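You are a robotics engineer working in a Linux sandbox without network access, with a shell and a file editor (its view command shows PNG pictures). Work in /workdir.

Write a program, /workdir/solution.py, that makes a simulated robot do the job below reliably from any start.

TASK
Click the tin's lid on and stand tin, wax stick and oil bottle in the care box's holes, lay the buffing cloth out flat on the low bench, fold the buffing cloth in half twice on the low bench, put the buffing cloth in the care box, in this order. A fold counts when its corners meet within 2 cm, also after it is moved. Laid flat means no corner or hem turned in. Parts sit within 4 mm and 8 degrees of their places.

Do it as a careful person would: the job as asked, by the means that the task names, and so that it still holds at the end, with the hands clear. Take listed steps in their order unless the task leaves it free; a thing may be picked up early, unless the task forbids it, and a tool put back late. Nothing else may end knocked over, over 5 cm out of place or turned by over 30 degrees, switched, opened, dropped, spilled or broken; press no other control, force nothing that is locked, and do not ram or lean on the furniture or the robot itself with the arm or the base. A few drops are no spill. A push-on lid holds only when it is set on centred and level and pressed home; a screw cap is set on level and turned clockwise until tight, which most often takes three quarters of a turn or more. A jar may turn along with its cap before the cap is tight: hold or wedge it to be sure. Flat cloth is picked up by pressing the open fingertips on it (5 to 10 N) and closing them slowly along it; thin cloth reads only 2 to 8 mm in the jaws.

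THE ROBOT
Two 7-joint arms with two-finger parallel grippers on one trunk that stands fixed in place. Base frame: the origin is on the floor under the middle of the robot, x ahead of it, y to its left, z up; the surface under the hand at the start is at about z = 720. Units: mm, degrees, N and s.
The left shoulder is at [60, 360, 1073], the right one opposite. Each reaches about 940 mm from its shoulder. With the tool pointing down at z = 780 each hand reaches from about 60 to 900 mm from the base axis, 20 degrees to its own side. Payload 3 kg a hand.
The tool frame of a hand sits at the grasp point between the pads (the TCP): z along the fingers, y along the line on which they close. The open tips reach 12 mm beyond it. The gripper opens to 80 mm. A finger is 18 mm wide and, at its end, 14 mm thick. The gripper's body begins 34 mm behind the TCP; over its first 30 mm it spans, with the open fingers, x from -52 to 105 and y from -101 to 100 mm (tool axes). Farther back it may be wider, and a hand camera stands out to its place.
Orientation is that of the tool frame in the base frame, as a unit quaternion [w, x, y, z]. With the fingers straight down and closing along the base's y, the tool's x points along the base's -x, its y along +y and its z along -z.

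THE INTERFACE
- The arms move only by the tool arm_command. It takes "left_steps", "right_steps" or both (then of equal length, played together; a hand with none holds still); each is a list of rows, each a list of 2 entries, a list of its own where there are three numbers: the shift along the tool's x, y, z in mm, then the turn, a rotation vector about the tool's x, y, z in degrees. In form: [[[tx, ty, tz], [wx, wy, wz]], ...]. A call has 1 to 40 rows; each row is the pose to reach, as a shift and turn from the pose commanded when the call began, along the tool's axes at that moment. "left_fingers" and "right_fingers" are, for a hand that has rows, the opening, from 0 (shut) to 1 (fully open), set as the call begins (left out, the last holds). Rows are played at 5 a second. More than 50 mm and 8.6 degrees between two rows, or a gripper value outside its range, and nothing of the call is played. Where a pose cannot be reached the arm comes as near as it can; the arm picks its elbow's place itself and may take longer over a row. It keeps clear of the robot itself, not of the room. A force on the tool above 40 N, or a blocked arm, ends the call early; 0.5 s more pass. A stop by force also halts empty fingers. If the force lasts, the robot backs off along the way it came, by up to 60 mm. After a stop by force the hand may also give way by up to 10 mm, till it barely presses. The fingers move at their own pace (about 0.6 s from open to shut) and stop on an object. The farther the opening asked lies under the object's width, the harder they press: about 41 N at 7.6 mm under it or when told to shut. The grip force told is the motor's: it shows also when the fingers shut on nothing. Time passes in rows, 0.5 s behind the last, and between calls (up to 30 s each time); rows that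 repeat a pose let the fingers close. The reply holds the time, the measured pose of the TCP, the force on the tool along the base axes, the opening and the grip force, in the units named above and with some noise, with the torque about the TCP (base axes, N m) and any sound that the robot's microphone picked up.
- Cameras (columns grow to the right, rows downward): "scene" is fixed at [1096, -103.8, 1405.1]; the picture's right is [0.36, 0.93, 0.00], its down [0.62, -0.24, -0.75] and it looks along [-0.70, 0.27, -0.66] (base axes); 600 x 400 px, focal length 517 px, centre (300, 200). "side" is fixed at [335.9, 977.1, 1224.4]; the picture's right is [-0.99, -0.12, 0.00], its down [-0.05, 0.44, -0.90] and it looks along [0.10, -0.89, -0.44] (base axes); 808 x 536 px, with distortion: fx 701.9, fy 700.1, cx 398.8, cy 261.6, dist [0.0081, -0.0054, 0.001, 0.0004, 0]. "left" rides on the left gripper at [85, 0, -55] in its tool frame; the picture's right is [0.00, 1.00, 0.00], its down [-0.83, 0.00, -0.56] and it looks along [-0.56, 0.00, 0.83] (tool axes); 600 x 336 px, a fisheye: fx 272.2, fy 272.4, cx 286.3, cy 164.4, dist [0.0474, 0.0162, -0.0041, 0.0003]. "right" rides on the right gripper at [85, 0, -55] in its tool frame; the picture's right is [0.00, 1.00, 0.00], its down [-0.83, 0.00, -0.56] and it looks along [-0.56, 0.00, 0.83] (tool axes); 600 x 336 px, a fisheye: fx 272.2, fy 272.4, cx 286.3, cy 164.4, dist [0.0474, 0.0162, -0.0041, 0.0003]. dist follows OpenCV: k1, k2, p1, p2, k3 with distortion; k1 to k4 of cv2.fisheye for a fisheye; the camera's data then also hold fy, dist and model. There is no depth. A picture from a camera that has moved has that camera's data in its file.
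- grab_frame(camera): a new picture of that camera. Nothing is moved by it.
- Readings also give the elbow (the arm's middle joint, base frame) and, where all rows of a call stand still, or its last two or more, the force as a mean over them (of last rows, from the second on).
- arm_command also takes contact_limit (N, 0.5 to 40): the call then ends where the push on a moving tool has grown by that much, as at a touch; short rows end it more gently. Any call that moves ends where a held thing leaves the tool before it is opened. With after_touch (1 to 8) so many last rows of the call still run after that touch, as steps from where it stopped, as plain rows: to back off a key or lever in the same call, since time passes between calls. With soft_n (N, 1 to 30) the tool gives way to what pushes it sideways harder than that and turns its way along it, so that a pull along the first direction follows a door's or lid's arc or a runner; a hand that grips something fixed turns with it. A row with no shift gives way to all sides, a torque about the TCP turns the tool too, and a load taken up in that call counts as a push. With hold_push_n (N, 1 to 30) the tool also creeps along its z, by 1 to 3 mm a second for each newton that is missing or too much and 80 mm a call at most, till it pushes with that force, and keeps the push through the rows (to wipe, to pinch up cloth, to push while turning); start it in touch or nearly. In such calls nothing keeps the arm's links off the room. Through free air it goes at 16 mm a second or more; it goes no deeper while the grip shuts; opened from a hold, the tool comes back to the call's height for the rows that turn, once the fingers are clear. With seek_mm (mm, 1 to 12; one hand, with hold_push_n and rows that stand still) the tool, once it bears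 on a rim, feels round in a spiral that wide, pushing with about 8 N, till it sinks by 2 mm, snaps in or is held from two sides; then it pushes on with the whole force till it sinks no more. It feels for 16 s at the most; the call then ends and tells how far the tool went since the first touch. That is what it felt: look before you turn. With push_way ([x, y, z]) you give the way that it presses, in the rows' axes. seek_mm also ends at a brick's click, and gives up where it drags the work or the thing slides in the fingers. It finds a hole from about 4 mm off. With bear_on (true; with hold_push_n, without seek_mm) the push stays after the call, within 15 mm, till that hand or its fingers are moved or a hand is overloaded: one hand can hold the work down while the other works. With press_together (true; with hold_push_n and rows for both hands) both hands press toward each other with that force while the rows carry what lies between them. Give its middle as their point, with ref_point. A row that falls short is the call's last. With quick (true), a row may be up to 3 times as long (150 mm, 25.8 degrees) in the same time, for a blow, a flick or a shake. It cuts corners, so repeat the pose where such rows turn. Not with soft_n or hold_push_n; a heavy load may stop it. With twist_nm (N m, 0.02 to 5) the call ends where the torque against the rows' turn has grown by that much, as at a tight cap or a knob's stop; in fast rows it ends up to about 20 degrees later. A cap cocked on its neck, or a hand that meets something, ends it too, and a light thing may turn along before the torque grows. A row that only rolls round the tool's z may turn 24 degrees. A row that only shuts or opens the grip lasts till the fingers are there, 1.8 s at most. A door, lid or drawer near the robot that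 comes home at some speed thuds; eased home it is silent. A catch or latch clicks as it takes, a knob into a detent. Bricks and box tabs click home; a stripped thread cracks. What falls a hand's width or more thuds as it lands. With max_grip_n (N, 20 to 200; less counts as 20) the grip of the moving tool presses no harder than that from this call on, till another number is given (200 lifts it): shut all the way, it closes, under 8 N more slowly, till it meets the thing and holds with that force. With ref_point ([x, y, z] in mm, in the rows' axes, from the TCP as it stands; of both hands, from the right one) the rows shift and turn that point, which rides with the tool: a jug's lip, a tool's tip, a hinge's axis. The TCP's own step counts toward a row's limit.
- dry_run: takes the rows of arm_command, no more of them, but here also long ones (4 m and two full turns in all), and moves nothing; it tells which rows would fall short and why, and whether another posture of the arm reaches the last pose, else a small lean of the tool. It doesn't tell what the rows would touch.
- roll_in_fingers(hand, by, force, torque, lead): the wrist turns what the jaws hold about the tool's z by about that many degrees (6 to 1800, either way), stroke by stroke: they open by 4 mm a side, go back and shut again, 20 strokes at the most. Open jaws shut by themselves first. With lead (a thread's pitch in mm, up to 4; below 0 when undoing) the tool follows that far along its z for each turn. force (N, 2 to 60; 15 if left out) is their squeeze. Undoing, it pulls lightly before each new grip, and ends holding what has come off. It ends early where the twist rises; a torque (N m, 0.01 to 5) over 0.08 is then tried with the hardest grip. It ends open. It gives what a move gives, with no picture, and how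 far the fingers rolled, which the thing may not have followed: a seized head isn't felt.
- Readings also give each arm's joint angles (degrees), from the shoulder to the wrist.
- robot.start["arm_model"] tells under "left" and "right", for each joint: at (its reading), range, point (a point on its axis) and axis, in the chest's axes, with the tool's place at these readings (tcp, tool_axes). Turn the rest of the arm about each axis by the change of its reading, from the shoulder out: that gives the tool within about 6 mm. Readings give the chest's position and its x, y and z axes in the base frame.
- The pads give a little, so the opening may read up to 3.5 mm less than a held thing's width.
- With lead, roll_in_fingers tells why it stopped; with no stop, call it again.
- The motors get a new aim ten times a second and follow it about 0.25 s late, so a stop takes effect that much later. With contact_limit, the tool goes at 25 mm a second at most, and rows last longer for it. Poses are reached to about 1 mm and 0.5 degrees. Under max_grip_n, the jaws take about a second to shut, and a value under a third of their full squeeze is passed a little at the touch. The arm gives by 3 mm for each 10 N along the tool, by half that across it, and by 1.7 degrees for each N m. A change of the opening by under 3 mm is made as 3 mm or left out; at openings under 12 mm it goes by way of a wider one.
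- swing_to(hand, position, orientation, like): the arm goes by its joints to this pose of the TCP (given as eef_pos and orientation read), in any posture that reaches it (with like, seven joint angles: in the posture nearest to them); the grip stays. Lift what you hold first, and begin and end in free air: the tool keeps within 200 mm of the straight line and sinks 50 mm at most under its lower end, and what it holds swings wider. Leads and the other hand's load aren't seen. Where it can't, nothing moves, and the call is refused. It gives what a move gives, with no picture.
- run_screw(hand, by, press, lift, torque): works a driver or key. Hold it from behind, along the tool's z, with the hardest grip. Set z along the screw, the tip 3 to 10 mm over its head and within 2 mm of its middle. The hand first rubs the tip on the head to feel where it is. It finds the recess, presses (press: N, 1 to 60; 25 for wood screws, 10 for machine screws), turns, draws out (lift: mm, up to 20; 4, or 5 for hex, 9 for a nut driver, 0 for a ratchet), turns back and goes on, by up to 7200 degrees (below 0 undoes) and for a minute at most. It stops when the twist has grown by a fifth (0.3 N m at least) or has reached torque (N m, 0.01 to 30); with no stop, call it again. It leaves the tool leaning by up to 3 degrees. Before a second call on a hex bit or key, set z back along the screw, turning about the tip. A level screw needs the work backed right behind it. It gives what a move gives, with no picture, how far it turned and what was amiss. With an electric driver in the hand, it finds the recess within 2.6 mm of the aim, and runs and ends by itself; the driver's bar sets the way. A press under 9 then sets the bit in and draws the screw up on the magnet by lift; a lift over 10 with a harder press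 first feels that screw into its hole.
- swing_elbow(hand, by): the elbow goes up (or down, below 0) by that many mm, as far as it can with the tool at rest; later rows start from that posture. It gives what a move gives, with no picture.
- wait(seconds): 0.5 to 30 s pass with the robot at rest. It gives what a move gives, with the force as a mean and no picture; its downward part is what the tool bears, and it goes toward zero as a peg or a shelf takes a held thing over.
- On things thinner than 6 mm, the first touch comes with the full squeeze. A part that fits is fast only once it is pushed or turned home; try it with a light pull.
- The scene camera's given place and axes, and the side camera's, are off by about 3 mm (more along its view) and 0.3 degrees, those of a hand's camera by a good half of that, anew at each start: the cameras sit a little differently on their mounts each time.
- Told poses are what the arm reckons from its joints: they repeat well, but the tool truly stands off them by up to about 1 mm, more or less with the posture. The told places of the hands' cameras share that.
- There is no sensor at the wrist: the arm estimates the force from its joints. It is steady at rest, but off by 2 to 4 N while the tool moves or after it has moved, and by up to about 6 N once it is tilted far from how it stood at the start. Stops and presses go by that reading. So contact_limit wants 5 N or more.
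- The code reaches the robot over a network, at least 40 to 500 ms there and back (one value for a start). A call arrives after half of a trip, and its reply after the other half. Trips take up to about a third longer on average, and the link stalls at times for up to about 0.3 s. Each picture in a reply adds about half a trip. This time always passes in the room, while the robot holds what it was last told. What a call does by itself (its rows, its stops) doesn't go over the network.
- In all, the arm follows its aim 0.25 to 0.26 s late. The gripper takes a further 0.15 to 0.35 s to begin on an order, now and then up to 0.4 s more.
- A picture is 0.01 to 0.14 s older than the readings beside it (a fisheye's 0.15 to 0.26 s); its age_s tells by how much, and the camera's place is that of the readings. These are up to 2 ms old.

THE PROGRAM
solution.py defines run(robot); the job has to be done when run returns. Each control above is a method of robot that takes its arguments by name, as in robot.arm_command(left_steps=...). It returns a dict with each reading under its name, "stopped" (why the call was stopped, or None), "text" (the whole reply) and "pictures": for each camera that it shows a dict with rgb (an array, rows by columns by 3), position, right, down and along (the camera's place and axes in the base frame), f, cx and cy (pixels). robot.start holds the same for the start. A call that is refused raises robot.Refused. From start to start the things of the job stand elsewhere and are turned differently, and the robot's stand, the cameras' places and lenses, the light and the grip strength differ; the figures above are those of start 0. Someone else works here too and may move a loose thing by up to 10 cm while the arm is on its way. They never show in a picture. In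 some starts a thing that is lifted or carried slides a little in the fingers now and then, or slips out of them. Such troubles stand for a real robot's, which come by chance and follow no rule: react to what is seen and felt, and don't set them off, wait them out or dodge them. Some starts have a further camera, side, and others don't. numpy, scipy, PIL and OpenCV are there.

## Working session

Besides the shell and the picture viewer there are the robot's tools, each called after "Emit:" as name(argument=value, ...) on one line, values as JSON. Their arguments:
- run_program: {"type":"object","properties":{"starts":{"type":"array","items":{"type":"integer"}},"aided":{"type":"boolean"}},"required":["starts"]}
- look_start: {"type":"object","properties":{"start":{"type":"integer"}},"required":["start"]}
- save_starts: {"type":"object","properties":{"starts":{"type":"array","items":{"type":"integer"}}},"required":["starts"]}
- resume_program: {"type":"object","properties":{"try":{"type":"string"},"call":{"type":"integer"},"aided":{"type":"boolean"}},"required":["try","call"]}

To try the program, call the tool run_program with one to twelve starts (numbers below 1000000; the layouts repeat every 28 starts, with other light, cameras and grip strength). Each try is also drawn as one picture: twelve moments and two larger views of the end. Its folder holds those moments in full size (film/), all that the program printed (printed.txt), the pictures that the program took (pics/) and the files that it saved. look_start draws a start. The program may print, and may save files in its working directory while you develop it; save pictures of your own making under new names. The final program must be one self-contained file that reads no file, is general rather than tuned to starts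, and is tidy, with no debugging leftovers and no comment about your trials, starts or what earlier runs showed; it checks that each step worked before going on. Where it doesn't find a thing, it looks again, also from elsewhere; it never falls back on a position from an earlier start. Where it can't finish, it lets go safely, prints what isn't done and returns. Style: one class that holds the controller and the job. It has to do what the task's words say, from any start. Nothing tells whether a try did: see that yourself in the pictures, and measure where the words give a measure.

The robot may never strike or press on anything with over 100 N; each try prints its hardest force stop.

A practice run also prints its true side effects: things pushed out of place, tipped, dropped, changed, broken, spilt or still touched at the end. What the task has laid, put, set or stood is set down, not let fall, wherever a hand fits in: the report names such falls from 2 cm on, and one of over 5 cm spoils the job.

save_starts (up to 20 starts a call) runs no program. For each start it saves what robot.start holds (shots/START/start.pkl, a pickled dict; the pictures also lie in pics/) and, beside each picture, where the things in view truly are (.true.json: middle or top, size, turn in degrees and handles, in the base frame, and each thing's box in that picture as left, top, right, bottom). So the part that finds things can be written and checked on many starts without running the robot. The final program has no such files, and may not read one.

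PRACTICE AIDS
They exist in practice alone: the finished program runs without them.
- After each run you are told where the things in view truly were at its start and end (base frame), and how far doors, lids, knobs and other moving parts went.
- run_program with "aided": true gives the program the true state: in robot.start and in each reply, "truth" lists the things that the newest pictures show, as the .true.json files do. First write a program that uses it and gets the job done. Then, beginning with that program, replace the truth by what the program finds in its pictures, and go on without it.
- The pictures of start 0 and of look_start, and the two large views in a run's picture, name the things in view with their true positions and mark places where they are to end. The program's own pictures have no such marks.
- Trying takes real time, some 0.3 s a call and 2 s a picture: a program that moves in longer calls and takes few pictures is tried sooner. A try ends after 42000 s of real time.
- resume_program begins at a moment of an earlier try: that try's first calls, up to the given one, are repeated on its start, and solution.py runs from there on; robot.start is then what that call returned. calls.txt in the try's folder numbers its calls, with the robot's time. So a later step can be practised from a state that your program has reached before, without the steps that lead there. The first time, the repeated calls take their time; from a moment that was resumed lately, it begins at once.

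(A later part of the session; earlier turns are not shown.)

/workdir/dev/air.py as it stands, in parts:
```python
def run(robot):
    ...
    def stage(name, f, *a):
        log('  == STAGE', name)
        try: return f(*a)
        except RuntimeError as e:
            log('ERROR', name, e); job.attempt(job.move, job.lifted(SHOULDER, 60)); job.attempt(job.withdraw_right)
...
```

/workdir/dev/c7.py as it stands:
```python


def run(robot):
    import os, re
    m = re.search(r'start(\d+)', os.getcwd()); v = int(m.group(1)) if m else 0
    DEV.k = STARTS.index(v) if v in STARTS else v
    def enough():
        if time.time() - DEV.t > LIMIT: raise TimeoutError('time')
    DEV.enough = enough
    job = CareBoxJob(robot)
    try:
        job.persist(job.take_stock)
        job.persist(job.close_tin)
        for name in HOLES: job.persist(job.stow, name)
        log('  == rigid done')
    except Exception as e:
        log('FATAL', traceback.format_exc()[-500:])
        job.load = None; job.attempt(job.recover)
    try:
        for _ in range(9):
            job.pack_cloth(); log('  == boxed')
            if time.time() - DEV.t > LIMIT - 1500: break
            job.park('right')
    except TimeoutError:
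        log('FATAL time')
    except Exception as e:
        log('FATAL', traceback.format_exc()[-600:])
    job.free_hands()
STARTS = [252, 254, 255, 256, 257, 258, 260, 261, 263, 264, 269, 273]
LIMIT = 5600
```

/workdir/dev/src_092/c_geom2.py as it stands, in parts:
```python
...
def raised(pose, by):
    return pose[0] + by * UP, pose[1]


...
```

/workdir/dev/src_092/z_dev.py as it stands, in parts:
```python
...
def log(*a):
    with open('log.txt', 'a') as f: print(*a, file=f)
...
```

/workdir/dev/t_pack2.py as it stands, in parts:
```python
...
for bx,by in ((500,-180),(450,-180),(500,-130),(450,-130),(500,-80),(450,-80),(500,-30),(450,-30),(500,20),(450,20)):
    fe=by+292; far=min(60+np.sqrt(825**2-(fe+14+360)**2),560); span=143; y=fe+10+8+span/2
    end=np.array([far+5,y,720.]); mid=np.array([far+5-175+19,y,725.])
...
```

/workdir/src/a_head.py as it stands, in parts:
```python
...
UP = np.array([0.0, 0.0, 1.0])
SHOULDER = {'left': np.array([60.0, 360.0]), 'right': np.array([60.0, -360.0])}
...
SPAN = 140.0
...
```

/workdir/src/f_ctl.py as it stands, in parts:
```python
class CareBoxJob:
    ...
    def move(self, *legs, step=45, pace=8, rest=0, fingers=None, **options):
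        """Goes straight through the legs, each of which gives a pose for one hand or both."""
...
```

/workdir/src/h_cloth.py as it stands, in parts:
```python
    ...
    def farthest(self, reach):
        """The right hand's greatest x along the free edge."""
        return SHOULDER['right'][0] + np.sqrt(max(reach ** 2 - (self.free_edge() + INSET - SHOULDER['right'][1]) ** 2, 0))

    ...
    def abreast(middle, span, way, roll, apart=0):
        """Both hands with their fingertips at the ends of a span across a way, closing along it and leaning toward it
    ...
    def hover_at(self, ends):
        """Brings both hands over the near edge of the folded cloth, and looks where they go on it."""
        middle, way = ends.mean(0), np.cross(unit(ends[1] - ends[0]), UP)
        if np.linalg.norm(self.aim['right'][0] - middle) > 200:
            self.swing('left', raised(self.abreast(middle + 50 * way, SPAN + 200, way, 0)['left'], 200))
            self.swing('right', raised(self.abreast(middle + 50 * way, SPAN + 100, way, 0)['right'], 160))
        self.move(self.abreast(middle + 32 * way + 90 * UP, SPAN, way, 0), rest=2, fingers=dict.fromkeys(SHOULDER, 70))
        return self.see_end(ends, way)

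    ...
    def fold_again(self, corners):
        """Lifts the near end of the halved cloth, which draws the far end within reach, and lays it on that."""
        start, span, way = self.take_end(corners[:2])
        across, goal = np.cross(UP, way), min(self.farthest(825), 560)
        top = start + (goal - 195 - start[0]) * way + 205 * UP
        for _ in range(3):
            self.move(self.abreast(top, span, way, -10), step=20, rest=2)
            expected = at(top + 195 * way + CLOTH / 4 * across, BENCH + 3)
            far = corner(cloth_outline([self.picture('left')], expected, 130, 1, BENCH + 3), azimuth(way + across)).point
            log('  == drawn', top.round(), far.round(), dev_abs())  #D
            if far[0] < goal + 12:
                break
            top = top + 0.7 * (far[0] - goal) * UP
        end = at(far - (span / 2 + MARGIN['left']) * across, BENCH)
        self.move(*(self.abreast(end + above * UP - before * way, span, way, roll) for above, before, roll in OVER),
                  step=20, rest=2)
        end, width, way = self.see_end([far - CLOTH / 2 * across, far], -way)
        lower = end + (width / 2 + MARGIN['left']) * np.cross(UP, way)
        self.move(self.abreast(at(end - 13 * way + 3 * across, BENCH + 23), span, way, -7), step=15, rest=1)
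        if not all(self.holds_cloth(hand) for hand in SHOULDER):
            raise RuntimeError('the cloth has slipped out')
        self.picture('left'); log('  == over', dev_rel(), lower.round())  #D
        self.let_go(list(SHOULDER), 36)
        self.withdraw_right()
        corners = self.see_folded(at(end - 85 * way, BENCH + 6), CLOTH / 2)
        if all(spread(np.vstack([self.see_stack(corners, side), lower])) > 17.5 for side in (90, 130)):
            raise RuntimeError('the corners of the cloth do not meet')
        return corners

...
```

```bash
cd /workdir && for s in 0 2 3 4 5 6 8 9 11 17; do echo "== $s $(grep -m1 '^box' runs/093_start$s/log.txt | cut -c1-30)"; grep -E "ERROR|STAGE|out of reach|stopped" runs/093_start$s/log.txt | grep -v " elbow " | sed -E 's/rt=[0-9]+ //; s/err \[[^]]*\] [0-9.]+ //; s/  == STAGE /@/' | cut -c1-200 | awk '/^@/{st=$0; next} /^ERROR/{print "     " substr($0,1,90); next} {print st, $0}' | cut -c1-170; done
```

```text
== 0 box [500.5 -80.2   0. ] -0.0 c
@fold1   #14 r t=33.2 n=2 hold_p at [552. 225. 748.] F [ 0. -0.  1.] op 0.0 J [35, 71, 25, 58, -30, 58, -28] stopped in row 1 (left hand): the force on the tool passed it
@fold1   #14 l t=33.2 n=2 hold_p at [550. 548. 734.] F [-0.  2.  0.] op 14.1 J [-30, 35, 7, 128, -14, 17, -101] stopped in row 1 (left hand): the force on the tool passed
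@look   #65 l t=174.8 n=6  at [453. -85. 960.] F [-1.  2.  0.] op 80.0 J [164, -67, -91, 106, -69, 89, -2]  {'left hand out of reach, approached as far as the arm can': '
== 2 box [501.4  19.8   0. ] -0.0 c
@fold2   #26 l t=69.3 n=5  at [408. 474. 757.] F [-2.  2.  0.] op 31.4 J [-22, 20, 1, 161, -11, -6, -100] stopped in row 5 (right hand): the force on the tool passed its 
@fold2   #26 r t=69.3 n=5  at [413. 333. 781.] F [ 0. -1.  0.] op 31.4 J [59, 58, 5, 75, -5, 35, -25] stopped in row 5 (right hand): the force on the tool passed its limi
     ERROR fold2 stopped in row 5 (right hand): the force on the tool passed its limit at 54 N 
@box   #41 l t=116.0 n=4 hold_p at [365. 474. 733.] F [-0.  2.  3.] op 3.3 J [80, -47, -127, 154, -103, 34, -42] stopped in row 1 (left hand): the force on the tool passe
@box   #41 r t=116.0 n=4 hold_p at [365. 327. 744.] F [-2. -1.  2.] op 49.6 J [67, 59, -1, 80, 4, 30, -26] stopped in row 1 (left hand): the force on the tool passed its 
@box   #46 l t=132.0 n=23  at [462.  53. 782.] F [-3.  2. -1.] op 0.0 J [153, -49, -123, 131, -72, 36, -6] stopped in row 22 (right hand): the force on the tool passed it
@box   #46 r t=132.0 n=23  at [467. -96. 798.] F [-1.  1.  1.] op 49.6 J [24, 21, 12, 142, 40, 9, -95] stopped in row 22 (right hand): the force on the tool passed its li
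     ERROR box stopped in row 22 (right hand): the force on the tool passed its limit at 52 N (
@look   #49 l t=138.3 n=9  at [487.   5. 954.] F [-0.  2. -2.] op 79.9 J [164, -46, -106, 107, -54, 90, -13]  {'left hand out of reach, approached as far as the arm can':
== 3 box [499.4 -31.3   0. ] -0.0 c
@box   #51 l t=122.8 n=4 hold_p at [406. 410. 733.] F [ 2. -2.  0.] op 0.0 J [-8, 25, -6, 160, -23, -9, -80] stopped in row 1 (left hand): the force on the tool passed it
@box   #51 r t=122.8 n=4 hold_p at [406. 264. 735.] F [-1.  1.  0.] op 0.0 J [67, 54, -7, 91, 17, 25, -42] stopped in row 1 (left hand): the force on the tool passed its 
== 4 box [449.4 -79.9   0. ] 0.0 ca
@fold1   #12 r t=26.0 n=5  at [558. 223. 774.] F [-1.  1.  2.] op 40.0 J [36, 69, 26, 57, -30, 62, -27] stopped in row 5 (right hand): the force on the tool passed its li
@fold1   #12 l t=26.0 n=5  at [552. 548. 755.] F [-1.  2. -4.] op 40.0 J [-30, 32, 8, 129, -12, 19, -102] stopped in row 5 (right hand): the force on the tool passed its 
     ERROR fold1 stopped in row 5 (right hand): the force on the tool passed its limit at 51 N 
@fold2   #19 l t=42.3 n=5  at [409. 374. 745.] F [-3.  3. -1.] op 32.0 J [1, 23, -8, 162, -21, -10, -76] stopped in row 5 (right hand): the force on the tool passed its l
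@fold2   #19 r t=42.3 n=5  at [408. 226. 745.] F [ 2. -1.  1.] op 32.0 J [68, 49, -8, 101, 19, 20, -45] stopped in row 5 (right hand): the force on the tool passed its li
     ERROR fold2 stopped in row 5 (right hand): the force on the tool passed its limit at 40 N 
== 5 box [ 449.3 -179.6    0. ] -0.
@fold1   #14 r t=27.8 n=2 hold_p at [620. 126. 732.] F [-4. -1.  4.] op 0.0 J [25, 66, 23, 70, -28, 50, -36] stopped in row 1 (left hand): the force on the tool passed it
@fold1   #14 l t=27.8 n=2 hold_p at [621. 449. 734.] F [2. 0. 0.] op 31.7 J [-20, 40, 10, 119, -16, 22, -88] stopped in row 1 (left hand): the force on the tool passed it
@fold2   #29 l t=63.6 n=2 hold_p at [407. 274. 734.] F [0. 1. 1.] op 0.0 J [22, 26, -13, 159, -26, -10, -53] stopped in row 2 (left hand): the force on the tool passed it
@fold2   #29 r t=63.6 n=2 hold_p at [408. 126. 734.] F [ 0. -0.  0.] op 0.0 J [64, 42, -7, 118, 31, 10, -61] stopped in row 2 (left hand): the force on the tool passed it
@box   #53 l t=120.4 n=4 hold_p at [406. 261. 734.] F [0. 2. 3.] op 13.5 J [19, 25, -8, 159, -22, -7, -56] stopped in row 1 (left hand): the force on the tool passed its 
@box   #53 r t=120.4 n=4 hold_p at [405. 115. 734.] F [ 1. -0. -0.] op 0.0 J [62, 40, -5, 120, 30, 11, -62] stopped in row 1 (left hand): the force on the tool passed its
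@jog   #70 l t=154.2 n=3 hold_p at [ 509. -184.  756.] F [ 0. -0.  0.] op 0.0 J [36, 55, 18, 85, -21, 43, 17] stopped in row 3 (left hand): the force on the tool passed i
== 6 box [ 501.5 -128.7    0. ] -0.
@fold1   #12 r t=26.4 n=5  at [594. 177. 775.] F [-1. -1.  2.] op 40.0 J [31, 65, 24, 64, -29, 58, -30] stopped in row 5 (right hand): the force on the tool passed its li
@fold1   #12 l t=26.4 n=5  at [590. 499. 757.] F [-0.  0. -1.] op 40.0 J [-27, 34, 11, 125, -15, 23, -94] stopped in row 5 (right hand): the force on the tool passed its 
     ERROR fold1 stopped in row 5 (right hand): the force on the tool passed its limit at 46 N 
@fold2   #21 l t=46.8 n=2 hold_p at [408. 325. 734.] F [-2.  1.  7.] op 2.0 J [14, 27, -18, 158, -45, -11, -46] stopped in row 1 (left hand): the force on the tool passed
@fold2   #21 r t=46.8 n=2 hold_p at [408. 179. 738.] F [-1.  0.  2.] op 0.0 J [70, 46, -11, 109, 27, 16, -53] stopped in row 1 (left hand): the force on the tool passed i
== 8 box [450.8 -29.5   0. ] -0.2 c
@fold1   #16 r t=32.2 n=2 hold_p at [506. 276. 747.] F [-2. -1.  0.] op 0.0 J [43, 75, 24, 50, -28, 62, -25] stopped in row 1 (left hand): the force on the tool passed it
@fold1   #16 l t=32.2 n=2 hold_p at [506. 598. 733.] F [ 1. -1.  0.] op 14.6 J [-39, 34, 8, 132, -17, 15, -106] stopped in row 1 (left hand): the force on the tool passed
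@fold2   #31 l t=67.6 n=2 hold_p at [409. 423. 734.] F [2. 0. 0.] op 0.0 J [-10, 25, -4, 160, -16, -10, -89] stopped in row 2 (left hand): the force on the tool passed it
@fold2   #31 r t=67.6 n=2 hold_p at [408. 276. 735.] F [-1. -0. -1.] op 0.0 J [69, 56, -8, 88, 16, 26, -40] stopped in row 2 (left hand): the force on the tool passed its
@fold2   #37 l t=79.8 n=6  at [537. 422. 765.] F [ 1.  0. -2.] op 0.0 J [-17, 27, 8, 134, -11, 26, -89] stopped in row 6 (right hand): the force on the tool passed its li
@fold2   #37 r t=79.8 n=6  at [539. 271. 767.] F [-1.  1.  1.] op 6.4 J [51, 68, -1, 57, 18, 52, -49] stopped in row 6 (right hand): the force on the tool passed its limi
     ERROR fold2 stopped in row 6 (right hand): the force on the tool passed its limit at 40 N 
@box   #51 l t=118.3 n=4 hold_p at [406. 424. 733.] F [1. 0. 1.] op 5.6 J [-9, 26, -10, 158, -38, -9, -70] stopped in row 1 (left hand): the force on the tool passed its 
@box   #51 r t=118.3 n=4 hold_p at [404. 279. 734.] F [-0.  1.  1.] op 0.0 J [68, 56, -7, 87, 16, 28, -40] stopped in row 1 (left hand): the force on the tool passed its 
== 9 box [449.1  20.8   0. ] -0.2 c
== 11 box [ 448.9 -130.     0. ] 0.2
@fold2   #31 l t=73.6 n=7  at [438. 323. 776.] F [-2.  0. -2.] op 4.0 J [-18, 17, 16, 156, -31, 9, -62] stopped in row 4 (right hand): the held thing left the tool; the c
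@fold2   #31 r t=73.6 n=7  at [439. 176. 776.] F [-0.  2. -1.] op 0.0 J [64, 42, -9, 106, 27, 26, -56] stopped in row 4 (right hand): the held thing left the tool; the co
     ERROR fold2 stopped in row 4 (right hand): the held thing left the tool; the commanded pos
@look   #59 l t=143.8 n=6  at [ 387. -115.  953.] F [ 0.  0. -1.] op 80.0 J [164, -66, -91, 115, -69, 80, 7]  {'left hand out of reach, approached as far as the arm can':
== 17 box [ 499.9 -178.6    0. ] 0.0
@fold1   #12 r t=26.7 n=5  at [627. 125. 770.] F [ 2. -1.  0.] op 40.0 J [26, 63, 23, 67, -29, 57, -35] stopped in row 5 (right hand): the force on the tool passed its li
@fold1   #12 l t=26.7 n=5  at [621. 449. 751.] F [ 0. -0. -2.] op 40.0 J [-20, 37, 10, 120, -15, 24, -89] stopped in row 5 (right hand): the force on the tool passed its 
     ERROR fold1 stopped in row 5 (right hand): the force on the tool passed its limit at 50 N 
@fold2   #20 l t=46.8 n=6 hold_p at [408. 274. 736.] F [-1.  0. -0.] op 31.9 J [21, 25, -12, 159, -29, -10, -52] stopped in row 4 (left hand): the force on the tool passe
@fold2   #20 r t=46.8 n=6 hold_p at [409. 126. 737.] F [-1. -1.  2.] op 31.9 J [66, 41, -8, 118, 30, 11, -60] stopped in row 4 (left hand): the force on the tool passed i
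@box   #42 l t=104.7 n=6 hold_p at [407. 263. 736.] F [-2.  1.  0.] op 48.1 J [19, 25, -8, 159, -21, -6, -57] stopped in row 5 (left hand): the force on the tool passed i
@box   #42 r t=104.7 n=6 hold_p at [405. 114. 737.] F [-3. -2.  4.] op 48.1 J [64, 40, -6, 120, 30, 12, -61] stopped in row 5 (left hand): the force on the tool passed it
@box   #43 l t=106.4 n=4 hold_p at [408. 263. 735.] F [-1.  0.  1.] op 48.1 J [18, 25, -6, 158, -22, -6, -57] stopped in row 4 (left hand): the force on the tool passed i
@box   #43 r t=106.4 n=4 hold_p at [406. 115. 736.] F [-0. -2.  1.] op 48.1 J [64, 40, -8, 120, 30, 12, -60] stopped in row 4 (left hand): the force on the tool passed it
@box   #44 l t=108.3 n=4 hold_p at [408. 263. 735.] F [-1. -0.  1.] op 0.0 J [17, 25, -6, 158, -22, -6, -57] stopped in row 1 (left hand): the force on the tool passed it
@box   #44 r t=108.3 n=4 hold_p at [406. 115. 735.] F [-0. -1.  2.] op 0.0 J [65, 41, -8, 120, 29, 13, -59] stopped in row 1 (left hand): the force on the tool passed its
```

```bash
cd /workdir && cat > dev/jr.py <<'E'
import sys,re,numpy as np
for d in sys.argv[1:]:
    st=None; R={}
    for l in open(d+'/log.txt'):
        if 'STAGE' in l: st=l.split()[-1]
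        m=re.match(r'  #\d+ ([lr]) .* J (\[[^]]*\])',l)
        if m and st: R.setdefault((st,m.group(1)),[]).append(eval(m.group(2)))
    out=[]
    for (s,h),v in R.items():
        if s in('fold1','fold2','box'):
            v=np.array(v); out.append('%s/%s J3 %3d J4 %3d J6 %3d'%(s,h,abs(v[:,2]).max(),v[:,3].max(),v[:,5].min()))
    print(d[-8:],' | '.join(out))
E
python dev/jr.py runs/093_start{0,2,3,4,5,6,8,9,11,17}
```

```text
3_start0 fold1/r J3  28 J4 150 J6  22 | fold1/l J3  29 J4 132 J6  17 | fold2/l J3 155 J4 162 J6 -12 | fold2/r J3  29 J4 149 J6  20 | box/l J3 143 J4 160 J6  18 | box/r J3  28 J4 158 J6  17
3_start2 fold1/r J3  24 J4 144 J6  21 | fold1/l J3  28 J4 132 J6  17 | fold2/l J3  55 J4 164 J6  -6 | fold2/r J3   9 J4 144 J6  35 | box/l J3 127 J4 160 J6  33 | box/r J3  12 J4 145 J6   9
3_start3 fold1/r J3  30 J4 148 J6  21 | fold1/l J3  28 J4 136 J6  15 | fold2/l J3  48 J4 163 J6 -11 | fold2/r J3  26 J4 147 J6  26 | box/l J3  53 J4 162 J6  -9 | box/r J3  19 J4 156 J6  12
3_start4 fold1/r J3  29 J4 150 J6  57 | fold1/l J3  30 J4 132 J6  19 | fold2/l J3  74 J4 166 J6 -10 | fold2/r J3  35 J4 149 J6  20 | box/l J3  58 J4 163 J6 -10 | box/r J3  34 J4 167 J6  15
3_start5 fold1/r J3  26 J4 151 J6  26 | fold1/l J3  30 J4 124 J6  22 | fold2/l J3 124 J4 160 J6 -10 | fold2/r J3  38 J4 150 J6  10 | box/l J3  44 J4 161 J6  -7 | box/r J3  42 J4 170 J6  11
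3_start6 fold1/r J3  28 J4 151 J6  55 | fold1/l J3  30 J4 128 J6  23 | fold2/l J3 121 J4 161 J6 -12 | fold2/r J3  36 J4 150 J6  15 | box/l J3 140 J4 159 J6  20 | box/r J3  29 J4 161 J6  16
3_start8 fold1/r J3  29 J4 148 J6  21 | fold1/l J3  31 J4 136 J6  15 | fold2/l J3  47 J4 163 J6 -11 | fold2/r J3  24 J4 147 J6  25 | box/l J3 165 J4 162 J6  -9 | box/r J3 130 J4 164 J6  -6
3_start9 fold1/r J3  29 J4 144 J6  22 | fold1/l J3   9 J4 140 J6  12 | fold2/l J3  25 J4 168 J6  -9 | fold2/r J3  15 J4 144 J6  32 | box/l J3 130 J4 168 J6  13 | box/r J3  18 J4 158 J6   5
_start11 fold1/r J3  28 J4 150 J6  22 | fold1/l J3  33 J4 127 J6  21 | fold2/l J3  64 J4 161 J6 -12 | fold2/r J3  39 J4 150 J6  15 | box/l J3 138 J4 158 J6  22 | box/r J3  34 J4 169 J6  16
_start17 fold1/r J3  27 J4 152 J6  56 | fold1/l J3  26 J4 124 J6  24 | fold2/l J3 123 J4 160 J6 -11 | fold2/r J3  38 J4 150 J6  10 | box/l J3  38 J4 161 J6  -6 | box/r J3  32 J4 161 J6  11
```

```bash
cd /workdir && cat > dev/flip.py <<'E'
import sys,re
for d in sys.argv[1:]:
    st=''; last={}
    for l in open(d+'/log.txt'):
        if 'STAGE' in l: st=l.split()[-1]
        m=re.match(r'  #(\d+) ([lr]) t=\S+ rt=\d+ n=(\d+) (\S*) at (\[[^]]*\]).* J (\[[^]]*\])',l)
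        if m:
            J=eval(m.group(6)); h=m.group(2); cur=(m.group(1),m.group(3),m.group(4),m.group(5),J)
            if h in last and abs(J[2])>70>=abs(last[h][4][2]): print(d[-7:],st,h,'from',last[h][3],last[h][4],'-> #%s n=%s %s'%cur[:3],cur[3],J)
            last[h]=cur
E
python dev/flip.py runs/093_start{0,2,3,4,5,6,8,9,11,17}; grep -E "^  #[0-9]+ l |STAGE" runs/093_start0/log.txt | sed -n '/fold2/,$p' | sed -E 's/rt=[0-9]+ //; s/err \[[^]]*\] [0-9.]+ F \[[^]]*\]//' | cut -c1-110 | head -50
```

```text
_start0 fold2 l from [459. 372. 791.] [-23, 15, 17, 154, -21, 12, -77] -> #32 n=11  [366. 372. 941.] [-127, 44, 120, 161, -41, 64, -60]
_start0 fold2 l from [549. 520. 891.] [-85, 28, 66, 132, -40, 43, -81] -> #39 n=9  [473. 223. 960.] [-87, 0, 116, 136, -33, 66, -41]
_start0 box l from [437. 464. 938.] [27, -19, -45, 156, -21, 40, -90] -> #49 n=6  [419. 364. 828.] [92, -18, -105, 160, -50, 24, -56]
_start0 box l from [ 537.  362. 1021.] [65, -34, -67, 145, -41, 41, -62] -> #56 n=15  [ 638.  -47. 1022.] [164, -44, -113, 96, -55, 59, -24]
_start2 box l from [397. 576. 938.] [-22, -12, -12, 155, -4, 38, -120] -> #37 n=6  [378. 476. 828.] [61, -36, -98, 160, -71, 38, -61]
_start4 fold2 l from [455.  37. 912.] [-20, 15, 59, 134, -21, 39, 19] -> #28 n=14  [455.  36. 911.] [-34, 29, 74, 133, -40, 46, -58]
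_start5 fold2 l from [459. 273. 792.] [-7, 16, 16, 153, -18, 13, -64] -> #33 n=11  [367. 274. 941.] [-114, 37, 124, 160, -32, 58, -50]
_start6 fold2 l from [459. 325. 792.] [-24, 16, 22, 154, -29, 13, -64] -> #25 n=11  [367. 325. 942.] [-120, 43, 121, 161, -39, 62, -54]
_start6 fold2 l from [548. 474. 891.] [-82, 25, 67, 135, -37, 41, -77] -> #32 n=9  [474. 177. 961.] [-79, -9, 112, 132, -22, 65, -45]
_start6 box l from [438. 415. 938.] [28, -19, -39, 158, -19, 39, -84] -> #41 n=6  [418. 316. 829.] [99, -21, -104, 159, -53, 25, -46]
_start8 box l from [ 537.  425. 1020.] [-60, -20, 50, 144, 36, 40, -126] -> #54 n=15  [ 585.    2. 1021.] [-86, -23, 117, 115, 25, 41, -72]
_start8 box r from [ 372. -148.  774.] [-13, 23, 40, 161, 8, -6, -74] -> #59 n=3  [ 372. -149.  834.] [-47, 13, 75, 164, 10, 5, -72]
_start9 box l from [376. 466. 827.] [24, -1, -43, 168, -4, 13, -106] -> #46 n=5  [362. 463. 741.] [86, -40, -129, 156, -101, 28, -39]
start11 box l from [437. 427. 938.] [27, -19, -40, 157, -19, 39, -86] -> #43 n=6  [420. 326. 828.] [97, -22, -104, 158, -56, 27, -46]
start11 box l from [ 536.  325. 1021.] [72, -37, -68, 144, -46, 43, -55] -> #50 n=15  [ 584.  -97. 1022.] [164, -55, -100, 97, -70, 69, -13]
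start17 fold2 l from [459. 274. 790.] [-10, 16, 17, 153, -22, 13, -62] -> #24 n=11  [367. 275. 940.] [-113, 37, 123, 160, -33, 58, -50]
  == STAGE fold2
  #24 l t=61.8 n=1 swing at [447. 476. 935.]  op 80.0 J [-12, -11, -5, 154, -1, 37, -106]  
  #26 l t=67.3 n=6  at [429. 376. 824.]  op 69.9 J [-24, 4, 20, 161, -8, 15, -87]  
  #27 l t=69.1 n=5  at [408. 374. 738.]  op 31.9 J [3, 25, -12, 161, -28, -12, -69]  
  #28 l t=71.2 n=6 hold_p at [408. 373. 735.]  op 32.1 J [4, 26, -12, 161, -28, -12, -69]  
  #29 l t=72.8 n=2 hold_p at [408. 374. 735.]  op 0.0 J [3, 26, -12, 161, -28, -12, -69]  
  #30 l t=74.1 n=2  at [408. 374. 750.]  op 0.0 J [2, 22, -11, 162, -29, -9, -69]  
  #31 l t=76.4 n=7  at [459. 372. 791.]  op 0.0 J [-23, 15, 17, 154, -21, 12, -77]  
  #32 l t=80.6 n=11  at [366. 372. 941.]  op 0.0 J [-127, 44, 120, 161, -41, 64, -60]  
  #33 l t=84.1 n=13  at [499. 367. 804.]  op 0.0 J [-64, 33, 57, 140, -49, 39, -57]  
  #34 l t=86.2 n=6  at [548. 368. 755.]  op 0.0 J [-52, 44, 46, 128, -55, 40, -54]  
  #35 l t=88.0 n=2  at [548. 368. 755.]  op 35.9 J [-52, 44, 46, 128, -55, 40, -54]  
  #36 l t=89.7 n=4  at [548. 368. 826.]  op 35.9 J [-61, 35, 57, 132, -46, 45, -60]  
  #37 l t=94.5 n=16  at [549. 520. 891.]  op 35.9 J [-85, 28, 66, 132, -40, 43, -81]  
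  #39 l t=100.2 n=9  at [473. 223. 960.]  op 80.0 J [-87, 0, 116, 136, -33, 66, -41]  
  #40 l t=104.5 n=1 swing at [474. 223. 959.]  op 80.0 J [-87, 0, 116, 136, -32, 66, -42]  
  #41 l t=106.8 n=7  at [562. 342. 833.]  op 80.0 J [-117, -34, 128, 133, -13, 35, -64]  
  #42 l t=108.5 n=1 elbow at [563. 342. 834.]  op 80.0 J [-146, -23, 155, 131, -38, 42, -47]  {'left hand out 
  #44 l t=117.4 n=25  at [507.  35. 911.]  op 80.0 J [-104, -18, 140, 126, 18, 42, 79]  
  #45 l t=121.1 n=14  at [507.  35. 912.]  op 80.0 J [-104, -18, 140, 126, 18, 41, -11]  
  #46 l t=124.7 n=14  at [507.  35. 912.]  op 80.0 J [-104, -18, 140, 126, 18, 41, -101]  
  == STAGE box
  #47 l t=131.0 n=1 swing at [437. 464. 938.]  op 80.0 J [27, -19, -45, 156, -21, 40, -90]  
  #49 l t=138.7 n=6  at [419. 364. 828.]  op 69.9 J [92, -18, -105, 160, -50, 24, -56]  
  #50 l t=140.6 n=5  at [405. 360. 742.]  op 48.1 J [123, -32, -142, 152, -93, 18, -21]  
  #51 l t=142.6 n=6 hold_p at [406. 360. 736.]  op 47.9 J [124, -34, -143, 151, -96, 18, -19]  
  #52 l t=144.3 n=4 hold_p at [405. 360. 735.]  op 47.9 J [124, -34, -143, 151, -97, 18, -18]  
  #53 l t=146.8 n=4 hold_p at [425. 361. 736.]  op 2.3 J [124, -35, -141, 149, -91, 20, -24]  
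  #54 l t=148.2 n=3  at [425. 361. 742.]  op 2.3 J [123, -34, -140, 149, -89, 19, -25]  
  #55 l t=152.0 n=14  at [ 537.  362. 1021.]  op 2.3 J [65, -34, -67, 145, -41, 41, -62]  
  #56 l t=155.9 n=15  at [ 638.  -47. 1022.]  op 2.3 J [164, -44, -113, 96, -55, 59, -24]  
  #57 l t=157.1 n=1 elbow at [ 638.  -47. 1022.]  op 2.3 J [164, -44, -113, 96, -55, 59, -24]  {'left hand out
  #58 l t=162.5 n=23  at [441. -48. 763.]  op 2.3 J [162, -66, -118, 119, -80, 51, 2]  
  #59 l t=164.4 n=2  at [441. -48. 763.]  op 24.3 J [162, -66, -118, 119, -80, 51, 2]  
  #60 l t=166.1 n=4  at [423. -48. 776.]  op 24.3 J [161, -64, -116, 122, -80, 51, 4]  
  #61 l t=167.5 n=3  at [424. -47. 835.]  op 24.3 J [156, -60, -108, 125, -74, 54, 2]  
  #62 l t=169.0 n=3  at [423. -47. 945.]  op 24.3 J [149, -54, -94, 125, -61, 63, -3]  
  == STAGE look
  #65 l t=174.8 n=6  at [453. -85. 960.]  op 80.0 J [164, -67, -91, 106, -69, 89, -2]  {'left hand out of reac
  #66 l t=179.1 n=1 swing at [453. -85. 960.]  op 80.0 J [54, 17, -5, 112, -3, 56, -39]  
  == STAGE stack
  #67 l t=181.2 n=6  at [588. -62. 859.]  op 80.0 J [51, 50, -10, 74, -14, 77, -41]  
  == STAGE jog
  #68 l t=184.0 n=10  at [551. -84. 862.]  op 0.0 J [50, 35, -8, 101, 6, 44, -6]  
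  #69 l t=185.8 n=5  at [550. -85. 764.]  op 0.0 J [49, 46, -7, 99, 9, 36, -8]  
  #70 l t=187.9 n=6 hold_p at [551. -85. 759.]  op 0.0 J [49, 47, -7, 98, 9, 35, -8]  
  #71 l t=189.5 n=4 hold_p at [560. -85. 759.]  op 0.0 J [48, 48, -7, 96, 9, 36, -8]  
  #72 l t=190.6 n=1  at [560. -84. 772.]  op 0.0 J [48, 46, -7, 97, 8, 37, -9]  
  #73 l t=192.0 n=3  at [560. -84. 861.]  op 0.0 J [48, 36, -8, 99, 7, 45, -8]  
  == STAGE stack
```

```bash
cd /workdir && python - <<'E'
def sub(path, pairs):
    s=open(path).read()
    for a,b in pairs:
        assert s.count(a)==1, (path, s.count(a), a)
        s=s.replace(a,b)
    open(path,'w').write(s)
sub('src/h_cloth.py', [
("""        across, goal = np.cross(UP, way), min(self.farthest(825), 560)
""","""        across, limit = np.cross(UP, way), self.farthest(825)
        goal = min(limit, (limit + 560) / 2, 620)
"""),
("""raised(self.abreast(middle + 50 * way, SPAN + 200, way, 0)['left'], 200))""","""raised(self.abreast(middle + 190 * way, SPAN + 200, way, 0)['left'], 170))"""),
("""        self.move(self.abreast(middle + 32 * way + 90 * UP, SPAN, way, 0), rest=2, fingers=dict.fromkeys(SHOULDER, 70))
""","""        hover = {hand: self.abreast(middle + 32 * way + 90 * UP, SPAN, way, roll)[hand]
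                 for hand, roll in (('left', -10), ('right', 0))}
        self.move(hover, rest=2, fingers=dict.fromkeys(SHOULDER, 70))
"""),
])
s=open('dev/t_pack2.py').read()
s=s.replace("far=min(60+np.sqrt(825**2-(fe+14+360)**2),560);","far=60+np.sqrt(825**2-(fe+14+360)**2); far=min(far,(far+560)/2,620);")
open('dev/t_pack2.py','w').write(s)
s=open('dev/c7.py').read()
a=s.index('STARTS = ['); 
s=s[:a]+'STARTS = [280, 282, 283, 284, 285, 286, 288, 289, 291, 297, 299, 304]\nLIMIT = 6000\n'
open('dev/c7.py','w').write(s)
E
dev/build.sh dev/c7.py && python dev/names.py && python dev/t_pack2.py; python -c "print([s%28 for s in [280, 282, 283, 284, 285, 286, 288, 289, 291, 297, 299, 304]])"; cp -r src dev/src_094
```

```text
missing attrs set() unused methods set()
unused globals {'run'}
(500, -180) far 620 L 336 644 R fold 661 lift 563 box 312 [] gap 159
(450, -180) far 620 L 336 609 R fold 661 lift 563 box 266 [] gap 159
(500, -130) far 620 L 329 611 R fold 692 lift 597 box 318 [] gap 159
(450, -130) far 620 L 329 575 R fold 692 lift 597 box 272 [] gap 159
(500, -80) far 600 L 308 581 R fold 703 lift 621 box 329 [] gap 159
(450, -80) far 600 L 308 542 R fold 703 lift 621 box 285 [] gap 159
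(500, -30) far 573 L 287 553 R fold 704 lift 643 box 346 [] gap 159
(450, -30) far 573 L 287 513 R fold 704 lift 643 box 304 [] gap 159
(500, 20) far 518 L 249 527 R fold 707 lift 656 box 367 [] gap 156
(450, 20) far 518 L 249 486 R fold 707 lift 656 box 327 [] gap 156
[0, 2, 3, 4, 5, 6, 8, 9, 11, 17, 19, 24]
```

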